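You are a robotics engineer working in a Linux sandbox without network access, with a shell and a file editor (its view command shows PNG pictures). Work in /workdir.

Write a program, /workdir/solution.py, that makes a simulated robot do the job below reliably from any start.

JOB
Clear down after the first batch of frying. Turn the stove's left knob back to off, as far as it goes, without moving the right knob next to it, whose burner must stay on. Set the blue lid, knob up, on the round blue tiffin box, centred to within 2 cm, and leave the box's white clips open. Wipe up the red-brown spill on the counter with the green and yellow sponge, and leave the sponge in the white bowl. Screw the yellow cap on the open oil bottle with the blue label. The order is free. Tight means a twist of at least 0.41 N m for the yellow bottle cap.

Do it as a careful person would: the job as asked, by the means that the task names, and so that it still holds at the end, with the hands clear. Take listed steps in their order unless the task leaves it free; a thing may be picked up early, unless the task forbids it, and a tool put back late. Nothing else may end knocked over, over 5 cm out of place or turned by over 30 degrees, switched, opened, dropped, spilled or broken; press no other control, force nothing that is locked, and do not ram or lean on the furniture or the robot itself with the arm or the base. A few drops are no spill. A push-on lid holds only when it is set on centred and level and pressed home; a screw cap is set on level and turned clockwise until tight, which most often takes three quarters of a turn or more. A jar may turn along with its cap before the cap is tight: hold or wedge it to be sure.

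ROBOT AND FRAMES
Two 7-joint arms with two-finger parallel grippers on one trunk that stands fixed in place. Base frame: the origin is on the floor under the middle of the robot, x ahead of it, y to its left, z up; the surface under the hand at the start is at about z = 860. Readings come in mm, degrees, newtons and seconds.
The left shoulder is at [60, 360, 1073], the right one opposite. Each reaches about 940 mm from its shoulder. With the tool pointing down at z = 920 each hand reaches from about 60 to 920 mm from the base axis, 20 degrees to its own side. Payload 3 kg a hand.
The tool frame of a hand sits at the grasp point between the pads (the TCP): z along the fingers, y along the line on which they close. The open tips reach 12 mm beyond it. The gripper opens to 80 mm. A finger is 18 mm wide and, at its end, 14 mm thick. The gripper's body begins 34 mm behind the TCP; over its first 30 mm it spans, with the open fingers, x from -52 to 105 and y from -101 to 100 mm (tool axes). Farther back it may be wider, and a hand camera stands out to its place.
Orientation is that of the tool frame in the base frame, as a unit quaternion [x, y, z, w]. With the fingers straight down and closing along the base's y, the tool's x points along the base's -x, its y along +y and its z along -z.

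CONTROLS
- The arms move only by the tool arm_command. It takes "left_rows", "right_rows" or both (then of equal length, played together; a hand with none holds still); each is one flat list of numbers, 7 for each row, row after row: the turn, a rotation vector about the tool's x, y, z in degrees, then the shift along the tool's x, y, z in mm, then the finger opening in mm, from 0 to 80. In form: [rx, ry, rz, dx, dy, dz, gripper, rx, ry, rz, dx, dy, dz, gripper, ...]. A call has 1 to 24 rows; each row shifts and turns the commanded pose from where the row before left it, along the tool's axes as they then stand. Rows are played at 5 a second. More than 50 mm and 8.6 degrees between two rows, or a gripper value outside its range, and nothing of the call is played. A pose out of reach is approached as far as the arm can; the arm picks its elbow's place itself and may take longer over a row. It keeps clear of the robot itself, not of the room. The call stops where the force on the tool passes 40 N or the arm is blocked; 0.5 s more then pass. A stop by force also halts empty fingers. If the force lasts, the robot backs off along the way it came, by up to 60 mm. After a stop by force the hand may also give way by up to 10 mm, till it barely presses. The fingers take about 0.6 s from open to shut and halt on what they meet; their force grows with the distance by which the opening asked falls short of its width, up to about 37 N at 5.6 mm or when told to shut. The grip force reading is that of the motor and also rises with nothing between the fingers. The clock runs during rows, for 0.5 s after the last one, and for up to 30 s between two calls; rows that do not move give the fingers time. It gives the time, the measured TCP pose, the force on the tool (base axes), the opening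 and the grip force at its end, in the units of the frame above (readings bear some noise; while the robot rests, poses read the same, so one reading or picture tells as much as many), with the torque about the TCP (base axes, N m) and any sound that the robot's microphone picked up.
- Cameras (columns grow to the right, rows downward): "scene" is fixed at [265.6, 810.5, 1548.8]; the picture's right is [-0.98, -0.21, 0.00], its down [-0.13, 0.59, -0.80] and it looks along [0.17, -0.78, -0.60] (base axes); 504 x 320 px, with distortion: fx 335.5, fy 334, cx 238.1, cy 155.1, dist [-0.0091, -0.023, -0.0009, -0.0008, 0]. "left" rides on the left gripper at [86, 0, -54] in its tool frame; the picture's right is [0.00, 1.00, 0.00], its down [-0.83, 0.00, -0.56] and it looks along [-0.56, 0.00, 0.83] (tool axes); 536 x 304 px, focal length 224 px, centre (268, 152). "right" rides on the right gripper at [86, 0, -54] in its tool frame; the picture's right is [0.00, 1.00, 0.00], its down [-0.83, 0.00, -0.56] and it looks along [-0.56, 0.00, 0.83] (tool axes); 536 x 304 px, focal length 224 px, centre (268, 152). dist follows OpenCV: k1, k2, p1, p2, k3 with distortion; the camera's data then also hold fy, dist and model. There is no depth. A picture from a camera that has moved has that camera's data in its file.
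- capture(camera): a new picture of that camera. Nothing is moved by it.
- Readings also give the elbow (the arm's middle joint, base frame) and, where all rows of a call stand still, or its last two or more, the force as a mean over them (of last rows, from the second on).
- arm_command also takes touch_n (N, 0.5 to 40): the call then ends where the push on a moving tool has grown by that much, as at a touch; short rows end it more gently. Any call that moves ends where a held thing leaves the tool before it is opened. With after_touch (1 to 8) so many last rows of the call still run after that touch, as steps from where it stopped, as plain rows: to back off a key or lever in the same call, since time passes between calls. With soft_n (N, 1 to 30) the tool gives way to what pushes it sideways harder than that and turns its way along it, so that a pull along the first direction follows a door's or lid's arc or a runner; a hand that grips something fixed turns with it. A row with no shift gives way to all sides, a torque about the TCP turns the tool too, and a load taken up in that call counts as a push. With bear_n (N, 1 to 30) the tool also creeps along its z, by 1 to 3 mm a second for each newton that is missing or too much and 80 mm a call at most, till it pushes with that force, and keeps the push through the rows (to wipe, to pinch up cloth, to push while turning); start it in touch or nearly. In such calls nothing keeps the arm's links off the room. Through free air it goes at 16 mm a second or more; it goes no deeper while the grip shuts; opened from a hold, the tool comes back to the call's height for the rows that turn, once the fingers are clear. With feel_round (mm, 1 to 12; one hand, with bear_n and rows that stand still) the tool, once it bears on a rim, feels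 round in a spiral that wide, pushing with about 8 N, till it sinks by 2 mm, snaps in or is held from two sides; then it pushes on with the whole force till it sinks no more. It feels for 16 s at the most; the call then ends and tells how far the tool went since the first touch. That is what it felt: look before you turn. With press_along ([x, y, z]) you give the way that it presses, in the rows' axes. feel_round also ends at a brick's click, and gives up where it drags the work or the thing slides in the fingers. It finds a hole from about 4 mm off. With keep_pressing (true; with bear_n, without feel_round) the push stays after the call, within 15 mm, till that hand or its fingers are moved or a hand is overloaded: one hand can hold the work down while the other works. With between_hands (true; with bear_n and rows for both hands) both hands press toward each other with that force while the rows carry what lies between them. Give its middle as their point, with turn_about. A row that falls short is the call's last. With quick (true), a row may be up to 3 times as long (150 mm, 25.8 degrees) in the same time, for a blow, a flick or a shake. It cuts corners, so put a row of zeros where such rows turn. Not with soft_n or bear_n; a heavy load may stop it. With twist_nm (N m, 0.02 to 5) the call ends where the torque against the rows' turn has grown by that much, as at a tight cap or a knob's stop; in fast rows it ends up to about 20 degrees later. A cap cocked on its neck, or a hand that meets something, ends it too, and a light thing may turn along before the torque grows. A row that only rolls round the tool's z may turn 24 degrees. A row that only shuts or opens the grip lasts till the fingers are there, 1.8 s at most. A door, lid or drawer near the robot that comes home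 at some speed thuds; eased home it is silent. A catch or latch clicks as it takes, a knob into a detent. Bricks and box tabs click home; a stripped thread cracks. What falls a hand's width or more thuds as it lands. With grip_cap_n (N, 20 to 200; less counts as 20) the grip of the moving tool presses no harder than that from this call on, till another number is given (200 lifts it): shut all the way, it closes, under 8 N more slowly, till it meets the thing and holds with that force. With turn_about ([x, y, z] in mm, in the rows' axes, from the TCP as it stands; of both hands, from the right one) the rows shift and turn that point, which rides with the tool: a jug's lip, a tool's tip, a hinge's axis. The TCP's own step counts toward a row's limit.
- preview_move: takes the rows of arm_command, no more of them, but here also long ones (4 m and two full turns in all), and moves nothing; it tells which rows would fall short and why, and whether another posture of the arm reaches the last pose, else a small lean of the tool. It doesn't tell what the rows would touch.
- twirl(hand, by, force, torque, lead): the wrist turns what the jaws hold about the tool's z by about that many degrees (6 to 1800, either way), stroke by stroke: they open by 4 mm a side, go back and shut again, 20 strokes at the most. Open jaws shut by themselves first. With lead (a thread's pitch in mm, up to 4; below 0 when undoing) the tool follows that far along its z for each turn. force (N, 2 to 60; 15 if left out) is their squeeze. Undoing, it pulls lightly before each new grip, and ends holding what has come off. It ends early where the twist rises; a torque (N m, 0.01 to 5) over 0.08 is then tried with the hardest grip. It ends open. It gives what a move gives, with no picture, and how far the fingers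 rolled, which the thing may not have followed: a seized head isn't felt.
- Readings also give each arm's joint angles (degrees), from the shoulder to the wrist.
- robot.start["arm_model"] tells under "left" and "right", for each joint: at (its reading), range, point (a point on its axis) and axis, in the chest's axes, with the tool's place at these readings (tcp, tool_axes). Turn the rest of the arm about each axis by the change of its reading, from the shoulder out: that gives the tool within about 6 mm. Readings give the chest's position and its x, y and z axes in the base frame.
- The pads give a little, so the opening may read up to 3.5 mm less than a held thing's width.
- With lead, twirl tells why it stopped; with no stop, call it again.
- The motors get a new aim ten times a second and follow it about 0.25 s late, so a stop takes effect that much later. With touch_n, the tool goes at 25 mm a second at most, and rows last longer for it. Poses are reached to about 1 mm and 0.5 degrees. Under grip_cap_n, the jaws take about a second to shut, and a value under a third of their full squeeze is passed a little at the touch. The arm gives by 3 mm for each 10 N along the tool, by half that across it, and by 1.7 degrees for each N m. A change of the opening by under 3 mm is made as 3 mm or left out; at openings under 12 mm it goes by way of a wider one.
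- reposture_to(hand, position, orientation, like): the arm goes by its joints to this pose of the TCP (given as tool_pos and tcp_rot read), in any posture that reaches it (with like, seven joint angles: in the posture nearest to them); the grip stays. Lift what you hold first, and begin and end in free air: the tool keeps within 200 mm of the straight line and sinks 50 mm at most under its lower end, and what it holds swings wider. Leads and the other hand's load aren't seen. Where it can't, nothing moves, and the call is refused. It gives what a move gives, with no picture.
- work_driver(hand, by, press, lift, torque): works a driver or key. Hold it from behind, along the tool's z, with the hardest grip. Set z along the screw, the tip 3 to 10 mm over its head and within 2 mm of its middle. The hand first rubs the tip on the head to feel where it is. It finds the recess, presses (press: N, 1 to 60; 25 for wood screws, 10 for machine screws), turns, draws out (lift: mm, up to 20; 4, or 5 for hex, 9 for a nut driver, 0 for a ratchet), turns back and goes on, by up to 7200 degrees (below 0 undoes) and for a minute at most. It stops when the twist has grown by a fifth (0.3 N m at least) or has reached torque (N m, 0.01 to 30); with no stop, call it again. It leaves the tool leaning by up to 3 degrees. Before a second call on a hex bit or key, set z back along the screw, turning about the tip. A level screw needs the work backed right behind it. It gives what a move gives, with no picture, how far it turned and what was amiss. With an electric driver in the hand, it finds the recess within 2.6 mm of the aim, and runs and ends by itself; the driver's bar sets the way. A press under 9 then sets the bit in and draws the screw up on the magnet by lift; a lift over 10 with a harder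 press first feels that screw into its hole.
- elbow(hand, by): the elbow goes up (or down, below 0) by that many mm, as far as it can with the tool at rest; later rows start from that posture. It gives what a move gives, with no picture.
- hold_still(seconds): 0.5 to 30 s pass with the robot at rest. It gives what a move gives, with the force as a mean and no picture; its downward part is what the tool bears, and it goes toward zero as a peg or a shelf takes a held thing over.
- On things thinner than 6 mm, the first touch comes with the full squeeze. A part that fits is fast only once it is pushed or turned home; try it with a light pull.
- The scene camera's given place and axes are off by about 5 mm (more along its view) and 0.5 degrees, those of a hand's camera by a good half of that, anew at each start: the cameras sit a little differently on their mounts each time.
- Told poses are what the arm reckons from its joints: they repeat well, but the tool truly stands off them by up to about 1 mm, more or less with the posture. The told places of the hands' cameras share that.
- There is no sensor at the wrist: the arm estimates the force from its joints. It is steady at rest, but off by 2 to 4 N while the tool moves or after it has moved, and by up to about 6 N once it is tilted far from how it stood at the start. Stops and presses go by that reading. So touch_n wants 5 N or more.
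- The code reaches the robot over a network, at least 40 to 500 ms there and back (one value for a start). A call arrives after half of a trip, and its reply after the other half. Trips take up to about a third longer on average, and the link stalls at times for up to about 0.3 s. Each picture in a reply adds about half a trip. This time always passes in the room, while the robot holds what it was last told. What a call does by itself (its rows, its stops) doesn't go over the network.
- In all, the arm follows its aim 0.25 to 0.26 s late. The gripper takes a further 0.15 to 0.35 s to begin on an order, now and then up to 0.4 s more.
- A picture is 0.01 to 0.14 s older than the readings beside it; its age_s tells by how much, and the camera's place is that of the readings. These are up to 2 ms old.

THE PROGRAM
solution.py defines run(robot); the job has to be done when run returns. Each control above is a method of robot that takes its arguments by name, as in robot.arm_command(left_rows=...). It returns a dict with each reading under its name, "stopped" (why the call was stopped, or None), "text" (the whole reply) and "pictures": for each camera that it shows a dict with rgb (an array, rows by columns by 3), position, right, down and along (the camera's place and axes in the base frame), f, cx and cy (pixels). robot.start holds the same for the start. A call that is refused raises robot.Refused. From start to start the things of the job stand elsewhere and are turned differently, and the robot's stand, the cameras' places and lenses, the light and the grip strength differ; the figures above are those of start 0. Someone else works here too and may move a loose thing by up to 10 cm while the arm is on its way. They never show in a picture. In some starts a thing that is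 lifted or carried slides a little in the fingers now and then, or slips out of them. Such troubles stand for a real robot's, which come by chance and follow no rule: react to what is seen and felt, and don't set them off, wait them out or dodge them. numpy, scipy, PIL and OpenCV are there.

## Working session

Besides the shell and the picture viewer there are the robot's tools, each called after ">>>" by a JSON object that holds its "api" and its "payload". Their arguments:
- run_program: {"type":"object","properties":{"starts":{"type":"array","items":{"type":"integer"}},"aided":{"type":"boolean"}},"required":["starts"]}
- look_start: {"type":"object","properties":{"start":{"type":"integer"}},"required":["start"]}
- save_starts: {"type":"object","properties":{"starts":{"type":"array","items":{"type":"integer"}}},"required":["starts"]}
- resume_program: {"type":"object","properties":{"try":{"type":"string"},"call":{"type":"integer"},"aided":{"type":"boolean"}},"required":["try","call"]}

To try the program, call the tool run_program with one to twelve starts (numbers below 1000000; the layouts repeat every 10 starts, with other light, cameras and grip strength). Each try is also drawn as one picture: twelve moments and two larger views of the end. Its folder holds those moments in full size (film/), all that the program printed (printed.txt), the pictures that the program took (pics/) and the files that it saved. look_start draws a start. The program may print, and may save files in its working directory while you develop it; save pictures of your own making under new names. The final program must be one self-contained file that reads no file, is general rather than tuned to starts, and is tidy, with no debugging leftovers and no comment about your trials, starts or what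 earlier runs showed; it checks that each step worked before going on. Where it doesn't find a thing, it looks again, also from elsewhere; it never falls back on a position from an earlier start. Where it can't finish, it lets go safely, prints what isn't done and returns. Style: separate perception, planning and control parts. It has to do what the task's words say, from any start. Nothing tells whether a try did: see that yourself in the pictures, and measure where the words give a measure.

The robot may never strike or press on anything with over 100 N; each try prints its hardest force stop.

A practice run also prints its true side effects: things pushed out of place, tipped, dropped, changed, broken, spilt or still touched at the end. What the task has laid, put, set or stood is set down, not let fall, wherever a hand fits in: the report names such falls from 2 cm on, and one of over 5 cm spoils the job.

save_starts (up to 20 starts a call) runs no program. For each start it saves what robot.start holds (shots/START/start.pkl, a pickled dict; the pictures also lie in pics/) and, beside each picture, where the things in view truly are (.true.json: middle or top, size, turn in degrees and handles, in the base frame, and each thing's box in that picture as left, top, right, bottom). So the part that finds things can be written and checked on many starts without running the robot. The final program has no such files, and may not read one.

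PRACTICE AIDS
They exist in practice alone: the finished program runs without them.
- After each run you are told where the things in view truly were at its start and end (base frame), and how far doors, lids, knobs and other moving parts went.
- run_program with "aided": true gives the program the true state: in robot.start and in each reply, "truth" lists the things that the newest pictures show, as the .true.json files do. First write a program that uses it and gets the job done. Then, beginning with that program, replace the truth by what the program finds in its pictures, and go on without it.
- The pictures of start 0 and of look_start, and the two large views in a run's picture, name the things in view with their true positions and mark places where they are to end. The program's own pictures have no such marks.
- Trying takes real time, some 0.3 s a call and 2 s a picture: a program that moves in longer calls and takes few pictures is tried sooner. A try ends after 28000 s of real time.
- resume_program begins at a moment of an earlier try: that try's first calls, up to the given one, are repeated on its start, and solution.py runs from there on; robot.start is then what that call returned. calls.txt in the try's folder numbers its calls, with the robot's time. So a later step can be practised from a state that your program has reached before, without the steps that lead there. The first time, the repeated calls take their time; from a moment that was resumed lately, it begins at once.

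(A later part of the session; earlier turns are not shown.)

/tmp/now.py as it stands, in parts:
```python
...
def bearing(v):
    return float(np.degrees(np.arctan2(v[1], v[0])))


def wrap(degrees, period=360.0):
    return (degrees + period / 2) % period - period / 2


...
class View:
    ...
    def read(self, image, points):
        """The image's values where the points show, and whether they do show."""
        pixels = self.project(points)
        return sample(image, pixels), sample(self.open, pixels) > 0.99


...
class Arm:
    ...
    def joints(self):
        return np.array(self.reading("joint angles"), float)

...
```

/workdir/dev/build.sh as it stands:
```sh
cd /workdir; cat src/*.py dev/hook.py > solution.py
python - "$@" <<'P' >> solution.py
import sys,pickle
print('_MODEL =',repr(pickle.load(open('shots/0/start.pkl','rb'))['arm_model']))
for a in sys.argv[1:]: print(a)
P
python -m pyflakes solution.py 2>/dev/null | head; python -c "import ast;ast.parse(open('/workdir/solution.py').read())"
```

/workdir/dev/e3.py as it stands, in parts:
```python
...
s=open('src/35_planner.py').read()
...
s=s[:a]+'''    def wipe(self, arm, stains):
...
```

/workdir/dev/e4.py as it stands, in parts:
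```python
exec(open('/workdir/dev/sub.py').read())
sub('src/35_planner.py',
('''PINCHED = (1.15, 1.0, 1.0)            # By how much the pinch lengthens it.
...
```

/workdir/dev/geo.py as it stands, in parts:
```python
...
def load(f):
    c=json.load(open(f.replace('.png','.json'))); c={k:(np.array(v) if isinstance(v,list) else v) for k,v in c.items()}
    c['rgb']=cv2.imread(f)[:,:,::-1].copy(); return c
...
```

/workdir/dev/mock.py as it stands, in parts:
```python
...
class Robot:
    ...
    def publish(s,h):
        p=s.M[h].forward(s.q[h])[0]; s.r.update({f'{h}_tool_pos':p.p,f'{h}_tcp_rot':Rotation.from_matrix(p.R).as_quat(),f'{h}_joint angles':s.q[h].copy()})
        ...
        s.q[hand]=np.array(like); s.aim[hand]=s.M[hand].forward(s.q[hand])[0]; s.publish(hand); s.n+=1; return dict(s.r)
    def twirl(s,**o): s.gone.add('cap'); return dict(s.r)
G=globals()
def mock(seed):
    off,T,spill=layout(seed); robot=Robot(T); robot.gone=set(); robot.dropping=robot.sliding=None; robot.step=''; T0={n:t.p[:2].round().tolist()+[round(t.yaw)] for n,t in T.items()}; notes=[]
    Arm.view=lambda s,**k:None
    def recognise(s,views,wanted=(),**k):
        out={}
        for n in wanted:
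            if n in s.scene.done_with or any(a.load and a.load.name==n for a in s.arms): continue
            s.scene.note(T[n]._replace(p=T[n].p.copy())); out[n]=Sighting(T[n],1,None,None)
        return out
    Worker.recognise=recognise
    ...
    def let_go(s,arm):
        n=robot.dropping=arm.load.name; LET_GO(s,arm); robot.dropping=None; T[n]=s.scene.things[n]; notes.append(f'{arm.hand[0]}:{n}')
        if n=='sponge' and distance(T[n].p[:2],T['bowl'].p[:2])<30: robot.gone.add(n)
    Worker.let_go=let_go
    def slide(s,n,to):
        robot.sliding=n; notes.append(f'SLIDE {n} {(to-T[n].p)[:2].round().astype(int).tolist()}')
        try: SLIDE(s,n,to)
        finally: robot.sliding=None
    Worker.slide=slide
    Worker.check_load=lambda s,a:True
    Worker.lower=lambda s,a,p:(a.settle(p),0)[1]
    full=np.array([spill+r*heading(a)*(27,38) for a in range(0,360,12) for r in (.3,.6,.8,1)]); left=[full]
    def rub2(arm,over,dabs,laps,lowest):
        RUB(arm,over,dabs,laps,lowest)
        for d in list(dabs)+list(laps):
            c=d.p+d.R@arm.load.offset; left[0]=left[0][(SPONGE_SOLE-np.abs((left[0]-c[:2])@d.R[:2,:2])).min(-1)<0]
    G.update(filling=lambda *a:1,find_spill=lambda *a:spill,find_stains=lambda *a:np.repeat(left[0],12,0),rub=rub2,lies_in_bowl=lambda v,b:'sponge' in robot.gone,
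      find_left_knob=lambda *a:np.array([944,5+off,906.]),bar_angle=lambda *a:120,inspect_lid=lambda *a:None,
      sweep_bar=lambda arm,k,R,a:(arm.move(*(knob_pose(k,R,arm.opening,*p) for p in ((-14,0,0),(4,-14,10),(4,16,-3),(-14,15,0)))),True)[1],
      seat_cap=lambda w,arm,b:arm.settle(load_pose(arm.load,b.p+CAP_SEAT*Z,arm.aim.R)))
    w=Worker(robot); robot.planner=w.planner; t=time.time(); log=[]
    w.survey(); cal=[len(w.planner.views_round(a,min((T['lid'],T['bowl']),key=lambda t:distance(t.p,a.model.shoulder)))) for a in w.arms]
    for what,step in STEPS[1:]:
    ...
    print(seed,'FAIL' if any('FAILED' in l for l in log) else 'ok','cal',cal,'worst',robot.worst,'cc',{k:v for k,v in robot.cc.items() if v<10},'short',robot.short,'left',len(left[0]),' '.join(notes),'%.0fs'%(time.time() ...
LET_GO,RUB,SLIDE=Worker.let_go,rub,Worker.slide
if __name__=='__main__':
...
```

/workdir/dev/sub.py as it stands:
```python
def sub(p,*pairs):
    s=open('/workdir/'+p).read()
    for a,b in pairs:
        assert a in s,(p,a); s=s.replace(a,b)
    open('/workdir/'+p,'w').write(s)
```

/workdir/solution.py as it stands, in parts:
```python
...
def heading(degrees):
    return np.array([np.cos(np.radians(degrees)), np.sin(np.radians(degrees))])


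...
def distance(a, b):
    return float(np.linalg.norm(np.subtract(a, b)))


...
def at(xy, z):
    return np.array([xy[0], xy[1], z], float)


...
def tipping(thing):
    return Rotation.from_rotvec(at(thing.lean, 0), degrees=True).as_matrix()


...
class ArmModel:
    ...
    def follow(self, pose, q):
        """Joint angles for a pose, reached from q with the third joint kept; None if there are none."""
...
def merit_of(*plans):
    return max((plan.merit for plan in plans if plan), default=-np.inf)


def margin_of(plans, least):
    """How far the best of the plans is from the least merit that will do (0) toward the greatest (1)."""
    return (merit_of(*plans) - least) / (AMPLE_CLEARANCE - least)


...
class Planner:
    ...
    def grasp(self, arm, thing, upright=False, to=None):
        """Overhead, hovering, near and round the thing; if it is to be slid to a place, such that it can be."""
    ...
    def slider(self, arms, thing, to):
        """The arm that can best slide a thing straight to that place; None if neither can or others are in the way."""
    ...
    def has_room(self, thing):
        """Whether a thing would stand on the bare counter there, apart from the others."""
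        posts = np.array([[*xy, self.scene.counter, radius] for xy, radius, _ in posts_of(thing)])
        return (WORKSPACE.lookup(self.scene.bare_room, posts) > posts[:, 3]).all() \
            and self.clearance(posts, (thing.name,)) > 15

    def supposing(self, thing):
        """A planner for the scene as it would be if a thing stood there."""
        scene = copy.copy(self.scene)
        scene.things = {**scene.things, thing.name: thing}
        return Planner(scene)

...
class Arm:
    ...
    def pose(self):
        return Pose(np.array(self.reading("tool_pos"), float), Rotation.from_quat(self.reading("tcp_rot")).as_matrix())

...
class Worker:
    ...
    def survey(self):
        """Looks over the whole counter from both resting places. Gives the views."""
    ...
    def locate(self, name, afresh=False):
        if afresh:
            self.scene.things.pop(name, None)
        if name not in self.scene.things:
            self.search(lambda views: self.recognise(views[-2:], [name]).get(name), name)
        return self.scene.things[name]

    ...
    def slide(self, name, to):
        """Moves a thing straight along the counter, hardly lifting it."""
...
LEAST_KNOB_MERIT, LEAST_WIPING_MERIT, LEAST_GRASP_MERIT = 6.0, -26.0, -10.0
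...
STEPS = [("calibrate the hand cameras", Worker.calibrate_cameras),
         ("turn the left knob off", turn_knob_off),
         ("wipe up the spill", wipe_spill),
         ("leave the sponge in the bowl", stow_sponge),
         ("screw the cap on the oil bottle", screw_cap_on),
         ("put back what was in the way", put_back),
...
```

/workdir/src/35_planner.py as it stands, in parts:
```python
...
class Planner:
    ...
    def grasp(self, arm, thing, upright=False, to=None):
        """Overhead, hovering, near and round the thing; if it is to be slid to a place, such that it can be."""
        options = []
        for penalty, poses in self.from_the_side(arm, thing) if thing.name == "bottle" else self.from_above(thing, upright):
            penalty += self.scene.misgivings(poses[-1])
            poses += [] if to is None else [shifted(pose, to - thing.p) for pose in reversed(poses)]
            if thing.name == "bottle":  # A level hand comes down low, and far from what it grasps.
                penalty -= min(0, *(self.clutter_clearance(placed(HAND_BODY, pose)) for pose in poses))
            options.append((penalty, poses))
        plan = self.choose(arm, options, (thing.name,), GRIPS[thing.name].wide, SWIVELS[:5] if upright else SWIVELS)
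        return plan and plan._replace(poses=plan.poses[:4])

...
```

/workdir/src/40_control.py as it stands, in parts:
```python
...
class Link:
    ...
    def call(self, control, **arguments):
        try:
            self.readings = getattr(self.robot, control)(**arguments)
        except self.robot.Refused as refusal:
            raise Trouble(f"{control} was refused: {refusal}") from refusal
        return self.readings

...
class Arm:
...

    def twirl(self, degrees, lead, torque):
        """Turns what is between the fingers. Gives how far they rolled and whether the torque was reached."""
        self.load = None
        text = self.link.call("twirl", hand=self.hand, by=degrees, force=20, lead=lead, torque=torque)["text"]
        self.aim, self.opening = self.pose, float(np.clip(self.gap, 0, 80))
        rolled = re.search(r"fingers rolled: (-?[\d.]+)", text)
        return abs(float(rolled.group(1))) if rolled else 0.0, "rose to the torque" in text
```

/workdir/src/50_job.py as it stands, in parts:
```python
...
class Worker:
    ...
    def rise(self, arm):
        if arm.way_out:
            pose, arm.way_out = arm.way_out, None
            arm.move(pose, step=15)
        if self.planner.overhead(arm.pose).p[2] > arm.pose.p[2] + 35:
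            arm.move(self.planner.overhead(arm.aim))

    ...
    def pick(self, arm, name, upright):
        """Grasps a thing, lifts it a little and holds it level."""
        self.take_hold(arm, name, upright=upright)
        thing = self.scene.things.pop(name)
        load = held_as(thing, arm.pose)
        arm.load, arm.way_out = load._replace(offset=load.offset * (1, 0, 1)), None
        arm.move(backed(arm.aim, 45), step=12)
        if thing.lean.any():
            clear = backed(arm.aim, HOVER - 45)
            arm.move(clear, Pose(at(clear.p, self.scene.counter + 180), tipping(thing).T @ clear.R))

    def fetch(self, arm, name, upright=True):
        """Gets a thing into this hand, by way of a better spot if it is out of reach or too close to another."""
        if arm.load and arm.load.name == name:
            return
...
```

```bash
cd /workdir && sleep 200; cat dev/o1.txt dev/o2.txt | sed 's/cal \[., .\] //; s/fetch>pick>//; s/short 0 left 0//' | cut -c1-230
```

```text
-10 ok worst (6, 'bottle', 'left', 'take_hold>grip>stay') cc {}  l:sponge r:sponge l:cap l:lid 41s
-9 ok worst (25, 'bottle', 'right', 'take_hold>grip>stay') cc {}  l:sponge r:sponge l:lid 23s
-8 ok worst (10, 'bottle', 'right', 'rest>go') cc {'leave:r': -15}  l:sponge l:sponge r:sponge l:lid 20s
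-7 ok worst (21, 'bottle', 'left', 'take_hold>grip>stay') cc {}  r:sponge l:cap l:lid 33s
-6 ok worst (7, 'box', 'left', 'rub2>rub>press') cc {'leave:l': 9, 'leave:r': 9, 'screw:l': 0}  l:sponge r:sponge l:lid 20s
-5 ok worst (25, 'bottle', 'right', 'take_hold>grip>stay') cc {}  r:sponge l:cap l:lid 38s
-4 ok worst (7, 'box', 'left', 'rub2>rub>press') cc {}  l:sponge r:sponge l:lid 16s
-3 ok worst (14, 'bottle', 'right', 'take_hold>grip>stay') cc {'leave:r': 6}  r:sponge l:lid 13s
-2 ok worst (9, 'box', 'left', '<lambda>') cc {'leave:r': -10}  l:sponge r:sponge l:lid 15s
-1 ok worst (12, 'lid', 'right', 'take_hold>touch') cc {'leave:r': 5}  r:sponge l:cap l:lid 60s
1000 ok worst (16, 'bottle', 'left', 'take_hold>touch') cc {'leave:r': 2}  r:sponge l:cap l:lid 72s
1001 ok worst (13, 'bottle', 'right', 'take_hold>approach>settle') cc {'set:l': 1}  l:sponge r:sponge l:lid 33s
1002 ok worst (15, 'bottle', 'right', 'take_hold>grip>stay') cc {'set:l': 1}  r:sponge l:lid 24s
1003 ok worst (26, 'box', 'left', '<lambda>') cc {'leave:r': -2}  SLIDE box [0, 80] r:sponge SLIDE box [0, -80] l:lid 87s
1004 ok worst (20, 'bottle', 'right', 'take_hold>approach>settle') cc {'leave:r': -4, 'set:l': 2}  l:sponge r:sponge l:lid 47s
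1005 ok worst (27, 'bottle', 'right', 'rest>go') cc {'leave:r': 7, 'screw:l': 6, 'set:l': 1}  r:sponge l:lid 28s
1006 ok worst (31, 'bottle', 'right', 'rest>go') cc {'leave:r': 5, 'set:l': 1}  r:sponge l:lid 30s
1007 ok worst (22, 'bottle', 'right', 'take_hold>touch') cc {'set:l': 1}  r:sponge l:cap l:lid 81s
1008 ok worst (5, 'bottle', 'left', 'rub2>rub>press') cc {'set:l': 2}  l:sponge r:sponge l:lid 44s
1009 ok worst (20, 'box', 'left', '') cc {'set:l': -1}  l:sponge r:sponge l:lid 34s
1010 ok worst (24, 'bottle', 'right', 'rest>go') cc {'set:l': 1}  l:sponge r:sponge l:lid 34s
1011 ok worst (6, 'bottle', 'left', 'rub2>rub>touch') cc {'wipe:l': 9}  l:sponge r:sponge l:lid 39s
1012 ok worst (14, 'bottle', 'left', 'take_hold>touch') cc {'leave:r': -9}  SLIDE box [0, 40] SLIDE bottle [0, -40] l:sponge r:sponge l:cap SLIDE bottle [0, 40] SLIDE box [0, -40] l:lid 211s
1013 ok worst (22, 'bottle', 'right', 'rest>go') cc {'set:l': 1}  r:sponge l:lid 28s
1014 ok worst (15, 'cap', 'right', 'take_hold>touch') cc {'wipe:r': 5, 'leave:r': 5, 'screw:l': -1, 'set:l': 9}  r:sponge l:lid 32s
1015 ok worst (7, 'box', 'right', 'rub2>rub>press') cc {}  r:sponge l:cap l:lid 76s
1016 ok worst (22, 'bottle', 'right', 'rest>go') cc {'turn:l': 6, 'leave:r': 5, 'screw:l': 8, 'put:l': 5}  SLIDE box [20, 35] l:sponge r:sponge SLIDE box [-20, -35] l:lid 74s
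1017 ok worst (28, 'bottle', 'right', 'take_hold>grip>stay') cc {'screw:l': -7, 'set:l': 1}  l:sponge r:sponge l:lid 31s
1018 ok worst (16, 'box', 'right', 'rub2>rub>press') cc {'leave:r': 2, 'set:l': 9}  r:sponge l:lid 20s
1019 ok worst (15, 'bottle', 'left', 'take_hold>grip>stay') cc {'leave:r': -2}  SLIDE bottle [-20, -35] l:sponge r:sponge l:cap SLIDE bottle [20, 35] l:lid 150s
1020 ok worst (24, 'bottle', 'right', 'rest>go') cc {'leave:r': -4}  SLIDE box [0, 80] l:sponge r:sponge SLIDE box [0, -80] l:lid 96s
1021 ok worst (21, 'box', 'left', '<lambda>') cc {'leave:l': 8, 'leave:r': -14}  l:sponge r:sponge l:lid 33s
1022 ok worst (29, 'bottle', 'left', 'fetch>put_aside>go') cc {'set:l': 2}  r:sponge l:cap l:lid 63s
1023 ok worst (23, 'bottle', 'right', 'rub2>rub>press') cc {'screw:l': -13, 'set:l': -12}  r:sponge l:lid 28s
1024 ok worst (20, 'box', 'left', '') cc {}  SLIDE box [20, 35] r:sponge l:cap SLIDE box [-20, -35] l:lid 65s
1025 ok worst (7, 'bottle', 'left', 'rub2>rub>press') cc {'leave:l': 2, 'leave:r': 1}  l:sponge r:sponge l:lid 15s
1026 ok worst (7, 'bottle', 'left', 'rub2>rub>press') cc {'set:l': 1}  l:sponge r:sponge l:lid 15s
1027 ok worst (25, 'bottle', 'right', 'bring>go') cc {}  SLIDE box [-40, 69] r:sponge l:cap SLIDE box [40, -69] l:lid 115s
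1028 ok worst (19, 'bottle', 'right', 'take_hold>touch') cc {}  r:sponge l:cap l:lid 68s
54 FAIL worst (23, 'sponge', 'right', 'take_hold>grip>stay') cc {'set:l': -2} short 0 left 120 l:lid 72s 
      ['wipe: the right hand has no clear grasp on the sponge', 'wipe: the right hand has no clear grasp on the sponge', 'FAILED wipe', 'leave: the right hand has no clear grasp on the sponge', 'leave: the right hand has no clear 
      0 {'cap': [320.0, -130.0, 0], 'bottle': [399.0, -265.0, 0], 'sponge': [352.0, -64.0, 164], 'bowl': [400.0, -460.0, 0], 'lid': [467.0, 335.0, 0], 'box': [460.0, 108.0, 104]}
85 FAIL worst (9, 'bottle', 'right', 'take_hold>approach>settle') cc {} short 0 left 120 l:sponge r:sponge r:sponge r:sponge l:lid 32s 
      ['wipe: stains are left on the counter', 'wipe: stains are left on the counter', 'FAILED wipe'] 
      100 {'cap': [320.0, -30.0, 0], 'bottle': [389.0, -92.0, 0], 'sponge': [336.0, 187.0, 286], 'bowl': [335.0, -237.0, 0], 'lid': [332.0, 346.0, 0], 'box': [531.0, 214.0, 89]}
100 ok worst (19, 'bottle', 'right', 'rub2>rub>press') cc {'leave:r': 4, 'set:l': 7}  r:sponge l:lid 15s
101 ok worst (30, 'bottle', 'right', 'rest>go') cc {'leave:l': 8, 'leave:r': -7}  l:sponge r:sponge l:lid 19s
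102 ok worst (9, 'bottle', 'left', 'rub2>rub>press') cc {'turn:l': 5, 'leave:r': -7, 'put:l': 5}  SLIDE box [40, 69] l:sponge r:sponge SLIDE box [-40, -69] l:lid 48s
103 ok worst (25, 'bottle', 'right', 'bring>go') cc {}  r:sponge l:cap l:lid 29s
104 ok worst (19, 'box', 'left', '<lambda>') cc {'leave:r': -10}  r:sponge l:lid 13s
105 ok worst (30, 'bottle', 'right', 'rest>go') cc {'screw:l': -13, 'set:l': -12}  r:sponge l:lid 22s
106 ok worst (14, 'box', 'left', '') cc {}  r:sponge l:cap l:lid 73s
107 ok worst (20, 'bottle', 'right', 'take_hold>grip>stay') cc {'leave:l': 3}  SLIDE box [-20, 35] l:sponge r:sponge l:cap SLIDE box [20, -35] l:lid 81s
108 ok worst (23, 'box', 'left', '<lambda>') cc {'leave:r': 5}  SLIDE box [-40, 69] r:sponge SLIDE box [40, -69] l:lid 67s
109 ok worst (12, 'bottle', 'left', 'rub2>rub>press') cc {'wipe:l': 5, 'set:l': 6}  l:sponge r:sponge l:lid 37s
110 ok worst (11, 'bottle', 'left', 'take_hold>grip>stay') cc {}  l:sponge r:sponge l:cap l:lid 86s
111 ok worst (11, 'box', 'left', 'rub2>rub>press') cc {}  SLIDE box [35, 20] l:sponge r:sponge SLIDE box [-35, -20] l:lid 112s
112 ok worst (9, 'bottle', 'left', 'rub2>rub>press') cc {'leave:r': -11, 'set:l': 9}  SLIDE box [40, 69] l:sponge r:sponge SLIDE box [-40, -69] l:lid 102s
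113 ok worst (10, 'box', 'right', 'rub2>rub>press') cc {}  r:sponge l:cap l:lid 78s
114 ok worst (10, 'lid', 'left', 'take_hold>touch') cc {'leave:r': -7}  l:sponge r:sponge l:lid 37s
115 ok worst (21, 'bottle', 'right', 'rest>go') cc {'leave:r': 5}  l:sponge r:sponge l:lid 44s
116 ok worst (34, 'bottle', 'right', 'bring>go') cc {'screw:l': 2, 'set:l': 1}  l:sponge r:sponge l:lid 35s
117 ok worst (14, 'bottle', 'right', 'take_hold>grip>stay') cc {'set:l': 5}  r:sponge l:lid 31s
118 ok worst (14, 'box', 'left', 'rub2>rub>press') cc {'leave:l': -10, 'leave:r': -9, 'screw:l': -14, 'set:l': -12}  l:sponge r:sponge l:lid 33s
119 ok worst (9, 'bottle', 'left', 'rub2>rub>press') cc {}  SLIDE box [20, 35] l:sponge r:sponge SLIDE box [-20, -35] l:lid 44s
120 ok worst (7, 'box', 'right', 'rub2>rub>press') cc {'set:l': 9}  SLIDE box [-40, 0] r:sponge l:cap SLIDE box [40, 0] l:lid 95s
121 ok worst (15, 'bottle', 'right', 'take_hold>approach>settle') cc {'leave:l': 8, 'leave:r': -14}  l:sponge r:sponge l:lid 35s
122 ok worst (16, 'bottle', 'left', 'take_hold>grip>stay') cc {'leave:r': -5, 'set:l': -24}  r:sponge l:cap l:lid 64s
123 ok worst (21, 'bottle', 'right', 'take_hold>touch') cc {'leave:r': 6}  SLIDE box [0, 80] r:sponge l:cap SLIDE box [0, -80] l:lid 136s
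124 ok worst (6, 'box', 'right', 'rub2>rub>press') cc {}  SLIDE bottle [-65, -113] r:sponge l:cap SLIDE bottle [65, 113] l:lid 301s
125 ok worst (19, 'bottle', 'right', 'take_hold>approach>settle') cc {'set:l': 1}  l:sponge r:sponge l:lid 15s
126 ok worst (23, 'lid', 'right', 'take_hold>touch') cc {'screw:l': -13, 'set:l': -12}  r:sponge l:lid 15s
127 ok worst (21, 'box', 'left', '') cc {}  r:sponge l:cap l:lid 48s
128 ok worst (27, 'bottle', 'right', 'take_hold>grip>stay') cc {'leave:r': -4}  SLIDE box [20, 35] l:sponge r:sponge l:cap SLIDE box [-20, -35] l:lid 124s
129 ok worst (9, 'bottle', 'left', 'rub2>rub>press') cc {'leave:r': -7}  l:sponge r:sponge l:lid 41s
```

```bash
cd /workdir && export OMP_NUM_THREADS=1; cat > dev/m7.py <<'E'
import sys; __name__='x'; exec(open('/workdir/dev/mock.py').read())
W=Planner.wipe
def wipe(s,arm,st):
    p=W(s,arm,st); print('wipe',arm.hand,'loaded' if arm.load else '',arm.joints.round(),arm.load and arm.load.offset.round(1),p and (round(p.merit),round(wrap(bearing(p.poses[-1].R[:,1])-90)),p.joints[0].round())); return p
Planner.wipe=wipe
mock(int(sys.argv[1]))
E
python dev/m7.py 85 | cut -c1-200; python dev/m2.py 85 54
```

```text
wipe left  [  8. -33.   0. 116.   2. 109.   8.] None (-7, -60, array([ 33.,   8.,   0., 132.,  -0.,  40., -27.]))
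wipe right  [  8. -33.   0. 116.   2. 109.   8.] None (0, 75, array([ 45.,  22.,   0., 111.,   0.,  47., -30.]))
wipe left  [  8. -33.   0. 116.   2. 109.   8.] None (-7, -60, array([ 33.,   8.,   0., 132.,  -0.,  40., -27.]))
wipe right  [  8. -33.   0. 116.   2. 109.   8.] None (0, 75, array([ 45.,  22.,   0., 111.,   0.,  47., -30.]))
wipe left  [  8. -33.   0. 116.   2. 109.   8.] None (-7, -60, array([ 33.,   8.,   0., 132.,  -0.,  40., -27.]))
wipe right  [  8. -33.   0. 116.   2. 109.   8.] None (0, 75, array([ 45.,  22.,   0., 111.,   0.,  47., -30.]))
wipe right loaded [ 88.  13. -30. 127.  10.  42. -24.] [-0.2 -0.  24. ] None
wipe left  [  8. -33.   0. 116.   2. 109.   8.] None (-7, -60, array([ 33.,   8.,   0., 132.,  -0.,  40., -27.]))
wipe right  [  8. -33.   0. 116.   2. 109.   8.] None (0, 75, array([ 45.,  22.,   0., 111.,   0.,  47., -30.]))
wipe left  [  8. -33.   0. 116.   2. 109.   8.] None (-7, -60, array([ 33.,   8.,   0., 132.,  -0.,  40., -27.]))
wipe right  [  8. -33.   0. 116.   2. 109.   8.] None (0, 75, array([ 45.,  22.,   0., 111.,   0.,  47., -30.]))
wipe left  [  8. -33.   0. 116.   2. 109.   8.] None (-7, -60, array([ 33.,   8.,   0., 132.,  -0.,  40., -27.]))
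wipe right  [  8. -33.   0. 116.   2. 109.   8.] None (0, 75, array([ 45.,  22.,   0., 111.,   0.,  47., -30.]))
wipe right loaded [ 88.  13. -30. 127.  10.  42. -24.] [-0.2 -0.  24. ] None
85 FAIL cal [7, 8] worst (9, 'bottle', 'right', 'fetch>pick>take_hold>approach>settle') cc {} short 0 left 120 l:sponge r:sponge r:sponge r:sponge l:lid 60s 
      ['wipe: stains are left on the counter', 'wipe: stains are left on the counter', 'FAILED wipe'] 
      100 {'cap': [320.0, -30.0, 0], 'bottle': [389.0, -92.0, 0], 'sponge': [336.0, 187.0, 286], 'bowl': [335.0, -237.0, 0], 'lid': [332.0, 346.0, 0], 'box': [531.0, 214.0, 89]}Traceback (most recent call last):
  File "/workdir/dev/m2.py", line 7, in <module>
    for a in w.arms: w.rest(a)
                     ~~~~~~^^^
  File "<string>", line 1338, in rest
  File "<string>", line 1335, in go
  File "<string>", line 1283, in travel
  File "<string>", line 1162, in call
  File "<string>", line 78, in reposture_to
  File "<string>", line 57, in check
AttributeError: 'Robot' object has no attribute 'sliding'
```

View /workdir/dev/a.png

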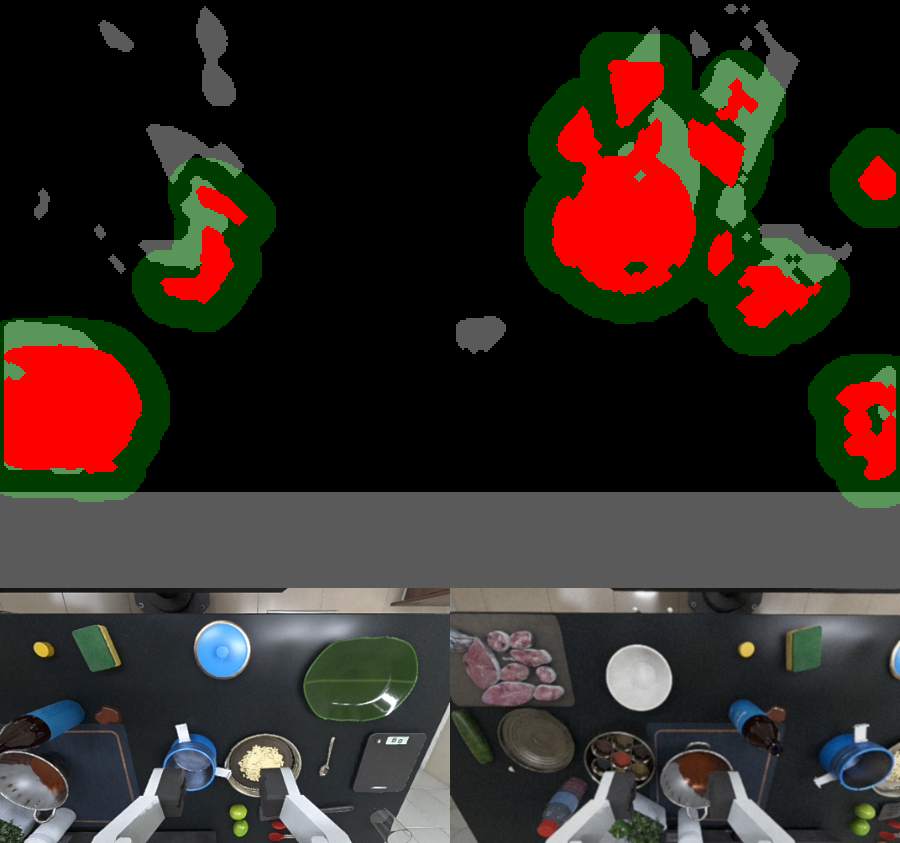

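```bash
cd /workdir && export OMP_NUM_THREADS=1; python - <<'E'
exec(open('/workdir/dev/sub.py').read())
sub('dev/mock.py',
("    Worker.check_load=lambda s,a:True\n","""    Worker.check_load=lambda s,a:True
    def pick(s,arm,n,upright):
        PICK(s,arm,n,upright)
        if abs(arm.joints[2])>8: notes.append(f'[{n} {"up" if upright else "any"} sw{arm.joints[2]:.0f}]')
    Worker.pick=pick
"""),("LET_GO,RUB,SLIDE=Worker.let_go,rub,Worker.slide","LET_GO,RUB,SLIDE,PICK=Worker.let_go,rub,Worker.slide,Worker.pick"))
sub('dev/m2.py',("robot.dropping=None","robot.dropping=robot.sliding=None"))
sub('src/35_planner.py',("SWIVELS[:5] if upright","SWIVELS[:3] if upright"))
E
(V=1 python dev/mock.py -10 0 > dev/o1.txt 2>&1; V=1 python dev/mock.py 1000 1020 >> dev/o1.txt 2>&1 ) & (V=1 python dev/mock.py - 85 > dev/o2.txt 2>&1;  V=1 python dev/mock.py 100 125 >> dev/o2.txt 2>&1) ; wait; cat dev/o1.txt dev/o2.txt | grep -c ok;  cat dev/o1.txt dev/o2.txt | grep -v "^[-0-9]* ok.*short 0 left 0 [^[]*$" | sed 's/cal \[., .\] //; s/fetch>pick>//; s/short 0 left 0//' | cut -c1-230
```

```text
Still running in the background as job /tmp/bash_jobs.1000/2e58ea04ef4b (pid 11267).
```

```bash
cat /tmp/bash_jobs.1000/2e58ea04ef4b/stdout | sed 's/cc {[^}]*}//; s/worst ([^)]*)//'
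```

```text
55
-9 ok    l:sponge [sponge up sw-15] r:sponge l:lid 29s
-6 ok    l:sponge [sponge up sw-15] r:sponge l:lid 37s
-5 ok    r:sponge l:cap [cap up sw15] l:lid 66s
-4 ok    l:sponge [sponge up sw-15] r:sponge l:lid 35s
-3 ok    r:sponge [lid any sw-15] l:lid 23s
-1 ok    r:sponge l:cap [cap up sw15] l:lid 53s
1003 ok    SLIDE box [0, 80] r:sponge [cap up sw15] SLIDE box [0, -80] l:lid 65s
1006 ok    r:sponge [cap up sw15] [lid any sw-15] l:lid 26s
1009 ok    l:sponge [sponge up sw-15] r:sponge l:lid 28s
1010 ok    l:sponge [sponge up sw-15] r:sponge l:lid 25s
1011 ok    l:sponge [sponge up sw-15] r:sponge l:lid 29s
1012 ok    SLIDE box [0, 40] SLIDE bottle [0, -40] l:sponge r:sponge l:cap SLIDE bottle [0, 40] SLIDE box [0, -40] [lid any sw-30] l:lid 135s
1013 ok    r:sponge [cap up sw15] l:lid 15s
1015 ok    r:sponge l:cap [lid any sw30] l:lid 28s
1016 ok    SLIDE box [20, 35] l:sponge [sponge up sw-15] r:sponge SLIDE box [-20, -35] l:lid 37s
1019 ok    SLIDE bottle [-20, -35] l:sponge r:sponge l:cap SLIDE bottle [20, 35] l:lid 121s
85 ok    [sponge any sw-30] l:sponge [sponge up sw-15] r:sponge l:lid 37s
102 ok    SLIDE box [40, 69] l:sponge r:sponge SLIDE box [-40, -69] l:lid 109s
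103 ok    r:sponge l:cap [lid any sw-15] l:lid 57s
107 ok    SLIDE box [-20, 35] l:sponge r:sponge [cap any sw-15] l:cap [cap up sw-15] SLIDE box [20, -35] l:lid 87s
108 ok    SLIDE box [-40, 69] r:sponge SLIDE box [40, -69] l:lid 57s
109 ok    l:sponge [sponge up sw-15] r:sponge l:lid 27s
110 FAIL    l:sponge l:sponge l:cap l:lid 33s 
      ['leave: the left hand has no clear way there', 'leave: the left hand has no clear way there', 'FAILED leave'] 
      50 {'cap': [320.0, -80.0, 0], 'bottle': [398.0, -95.0, 0], 'sponge': [340.0, 16.0, 315], 'bowl': [315.0, -337.0, 0], 'lid': [394.0, 238.0, 0], 'box': [650.0, 286.0, 257]}
111 ok    SLIDE box [35, 20] l:sponge [sponge up sw-15] r:sponge SLIDE box [-35, -20] l:lid 82s
112 ok    SLIDE box [40, 69] l:sponge r:sponge SLIDE box [-40, -69] l:lid 79s
115 ok    l:sponge [sponge up sw15] r:sponge l:lid 38s
119 ok    SLIDE box [20, 35] l:sponge r:sponge SLIDE box [-20, -35] l:lid 20s
120 ok    SLIDE box [-40, 0] r:sponge l:cap [cap up sw15] SLIDE box [40, 0] l:lid 37s
122 ok    r:sponge l:cap [cap up sw15] l:lid 26s
123 ok    SLIDE box [0, 80] r:sponge l:cap SLIDE box [0, -80] l:lid 59s
124 ok    SLIDE bottle [-65, -113] r:sponge l:cap [cap up sw-15] SLIDE bottle [65, 113] l:lid 322s
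```

```bash
cd /workdir && export OMP_NUM_THREADS=1; python - <<'E'
exec(open('/workdir/dev/sub.py').read())
sub('src/35_planner.py',("SWIVELS[:3] if upright","SWIVELS[:5] if upright"))
sub('src/40_control.py',
('''    def twirl(self, degrees''','''    def raise_elbow(self):
        self.link.call("elbow", hand=self.hand, by=150)

    def twirl(self, degrees'''))
sub('src/50_job.py',
('''tipping(thing).T @ clear.R))
''','''tipping(thing).T @ clear.R))
        if upright and abs(arm.joints[2]) > 20:
            self.rise(arm)
            arm.raise_elbow()
'''))
sub('dev/mock.py',("    def twirl(s,**o)","""    def elbow(s,hand,by):
        for v in np.linspace(s.q[hand][2],0,6):
            q=s.q[hand].copy(); q[2]=v; q=s.M[hand].follow(s.aim[hand],q)
            if q is None: break
            s.q[hand]=q
        print('elbow',hand,s.q[hand].round()); s.publish(hand); return dict(s.r)
    def twirl(s,**o)"""))
E
(V=1 python dev/mock.py - 85 > dev/o1.txt 2>&1) & V=1 python dev/mock.py - 110 > dev/o2.txt; wait; cat dev/o1.txt dev/o2.txt; tail -30 runs/048_start300/solution.py | grep -v "^_MODEL" | cut -c1-200
```

```text
elbow right [ 58.  -2.   0. 113.   0.  69. -17.]
85 ok cal [7, 8] worst (8, 'box', 'right', 'rub2>rub>touch') cc {} short 0 left 0 [sponge any sw-30] l:sponge r:sponge l:lid 44s
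elbow right [ 52.   2.   0. 108.  -0.  70. -38.]
110 ok cal [8, 7] worst (11, 'bottle', 'left', 'fetch>pick>pick>take_hold>grip>stay') cc {} short 0 left 0 l:sponge r:sponge l:cap [cap up sw-15] l:lid 82s
    finally:
        pickle.dump(_shots, open('shots.pkl', 'wb')); _log.flush(); print('calls', _n[0], 'cpu %.0f' % (_time.process_time() - t))
_DROP = None
_rows_through = Arm.rows_through
def _rows2(self, poses, step):
    global _DROP
    rows = _rows_through(self, poses, step)
    if _DROP and self.load and self.load.name == 'lid' and 'box' in _W[0].scene.things and len(rows) > 10:
        box = _W[0].scene.things['box'].p
        d = _DROP[int(self.link.robot.start['pictures']['left']['rgb'].astype(int).sum()) % len(_DROP)] if 'pictures' in self.link.robot.start else _DROP[0]
        k = next(i for i, (_, p) in enumerate(rows) if distance(p.p[:2], box[:2]) < d + 35)
        rows = rows[:k + 3]
        for row, _ in rows[k:]: row[6] = 60.0
        _DROP = None; _l('DROP at', d, _r(rows[k][1].p)); print('drop at', d)
    return rows
Arm.rows_through = _rows2
# experiment: slide things there and back
def _slides(w):
    w.survey()
    for name, by in (('box', (-40, 69, 0)), ('bottle', (0, -40, 0))):
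        home = w.locate(name).p
        if name == 'box':
            cands = [home + at(s * heading(a), 0) for s in (80, 40) for a in range(60, 420, 30)]
        else:
            cands = [home + at(s * heading(a), 0) for s in (80, 40) for a in range(0, 360, 30)]
        to = next(c for c in cands if w.planner.has_room(w.scene.things[name]._replace(p=c)) and w.planner.slider(w.arms, w.scene.things[name], c))
        w.scene.homes.setdefault(name, home); print('slide', name, home.round(), to.round()); w.slide(name, to)
        print('  now', w.scene.things[name].p.round(), round(w.scene.things[name].yaw))
STEPS[:] = [STEPS[0], ('slides', _slides), STEPS[5]]
```

```bash
cd /workdir && cat > dev/exp_block.py <<'E'
# experiment: make the layout harder first
def _harder(w):
    global SWIVELS
    w.survey(); sc, P = w.scene, w.planner
    box = w.locate('box'); off = round((w.locate('cap').p[1] + 130) / 50) * 50
    lay = min(_BOXES, key=lambda l: distance(_BOXES[l], box.p[:2])); mode = _MODES[lay]; print('layout', lay, mode)
    if 'box' in mode:
        knob = np.array([944, 5 + off, 906.])
        c = [at((x, y + off), sc.counter) for x in (760, 720, 680) for y in (110, 140, 170)]
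        to = next(p for p in c if P.has_room(box._replace(p=p)) and merit_of(P.supposing(box._replace(p=p)).knob(w.arms[0], knob)[0]) < 0 and P.slider(w.arms, box, p, 0))
        print('box', box.p.round(), '->', to.round()); w.slide('box', to)
    if 'bottle' in mode:
        b = w.locate('bottle'); st = np.array([np.array([498., -21 + off]) + r * heading(a) * (27, 38) for a in range(0, 360, 12) for r in (.3, .6, .8, 1)])
        c = [at((x, y + off), sc.counter) for x in (430, 450, 410) for y in (-80, -100, -120)]
        def m(p):
            S = P.supposing(b._replace(p=p)); return min(margin_of([S.wipe(a, st) for a in w.arms], LEAST_WIPING_MERIT), margin_of([S.grasp(a, sc.things['sponge']) for a in w.arms], LEAST_GRASP_MERIT))
        to = next(p for p in c if P.has_room(b._replace(p=p)) and m(p) <= 0 and P.slider(w.arms, b, p, 0))
        print('bottle', b.p.round(), '->', to.round()); w.slide('bottle', to)
    if 'elbow' in mode:
        SWIVELS = (-30, 30, -15, 15, 0, -50, 50)
    if 'right' in mode:
        g = Planner.grasp
        Planner.grasp = lambda s, arm, thing, *a, **k: None if thing.name == 'bottle' and arm.hand == 'left' else g(s, arm, thing, *a, **k)
_sl = Worker.slide
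def _sl2(self, name, to):
    print('  slide', name, self.scene.things[name].p.round(), to.round()); _sl(self, name, to)
Worker.slide = _sl2
_re = Arm.raise_elbow
def _re2(self):
    q, p = self.joints, self.pose.p; _re(self); print('  elbow', self.hand, q.round(), self.joints.round(), (self.pose.p - p).round(1))
Arm.raise_elbow = _re2
_BOXES = {0:(626,216),1:(570,243),2:(762,283),3:(730,315),4:(568,132),5:(668,266),6:(515,253),7:(599,272),8:(658,301),9:(428,489)}
_MODES = {0:'box', 2:'box', 1:'bottle', 8:'bottle', 5:'elbow', 7:'right', 3:'elbow right', 4:'bottle', 6:'right', 9:'elbow'}
STEPS[1:1] = [('make it harder', _harder)]
E
bash dev/build.sh; cat dev/exp_block.py >> solution.py; python dev/lint.py
```

```text
unused os
unused local SWIVELS in _harder
attrs never read set()
long 1870 156
long 1882 147
long 1883 267
long 1889 196
long 1895 138
long 1904 140
long 1921 132
long 1925 250
long 1931 171
long 1941 181
long 1954 130
long 1962 156
long 1969 1458
long 1979 170
long 1982 156
long 1985 201
long 1992 139
long 1999 135
long 2001 130
```

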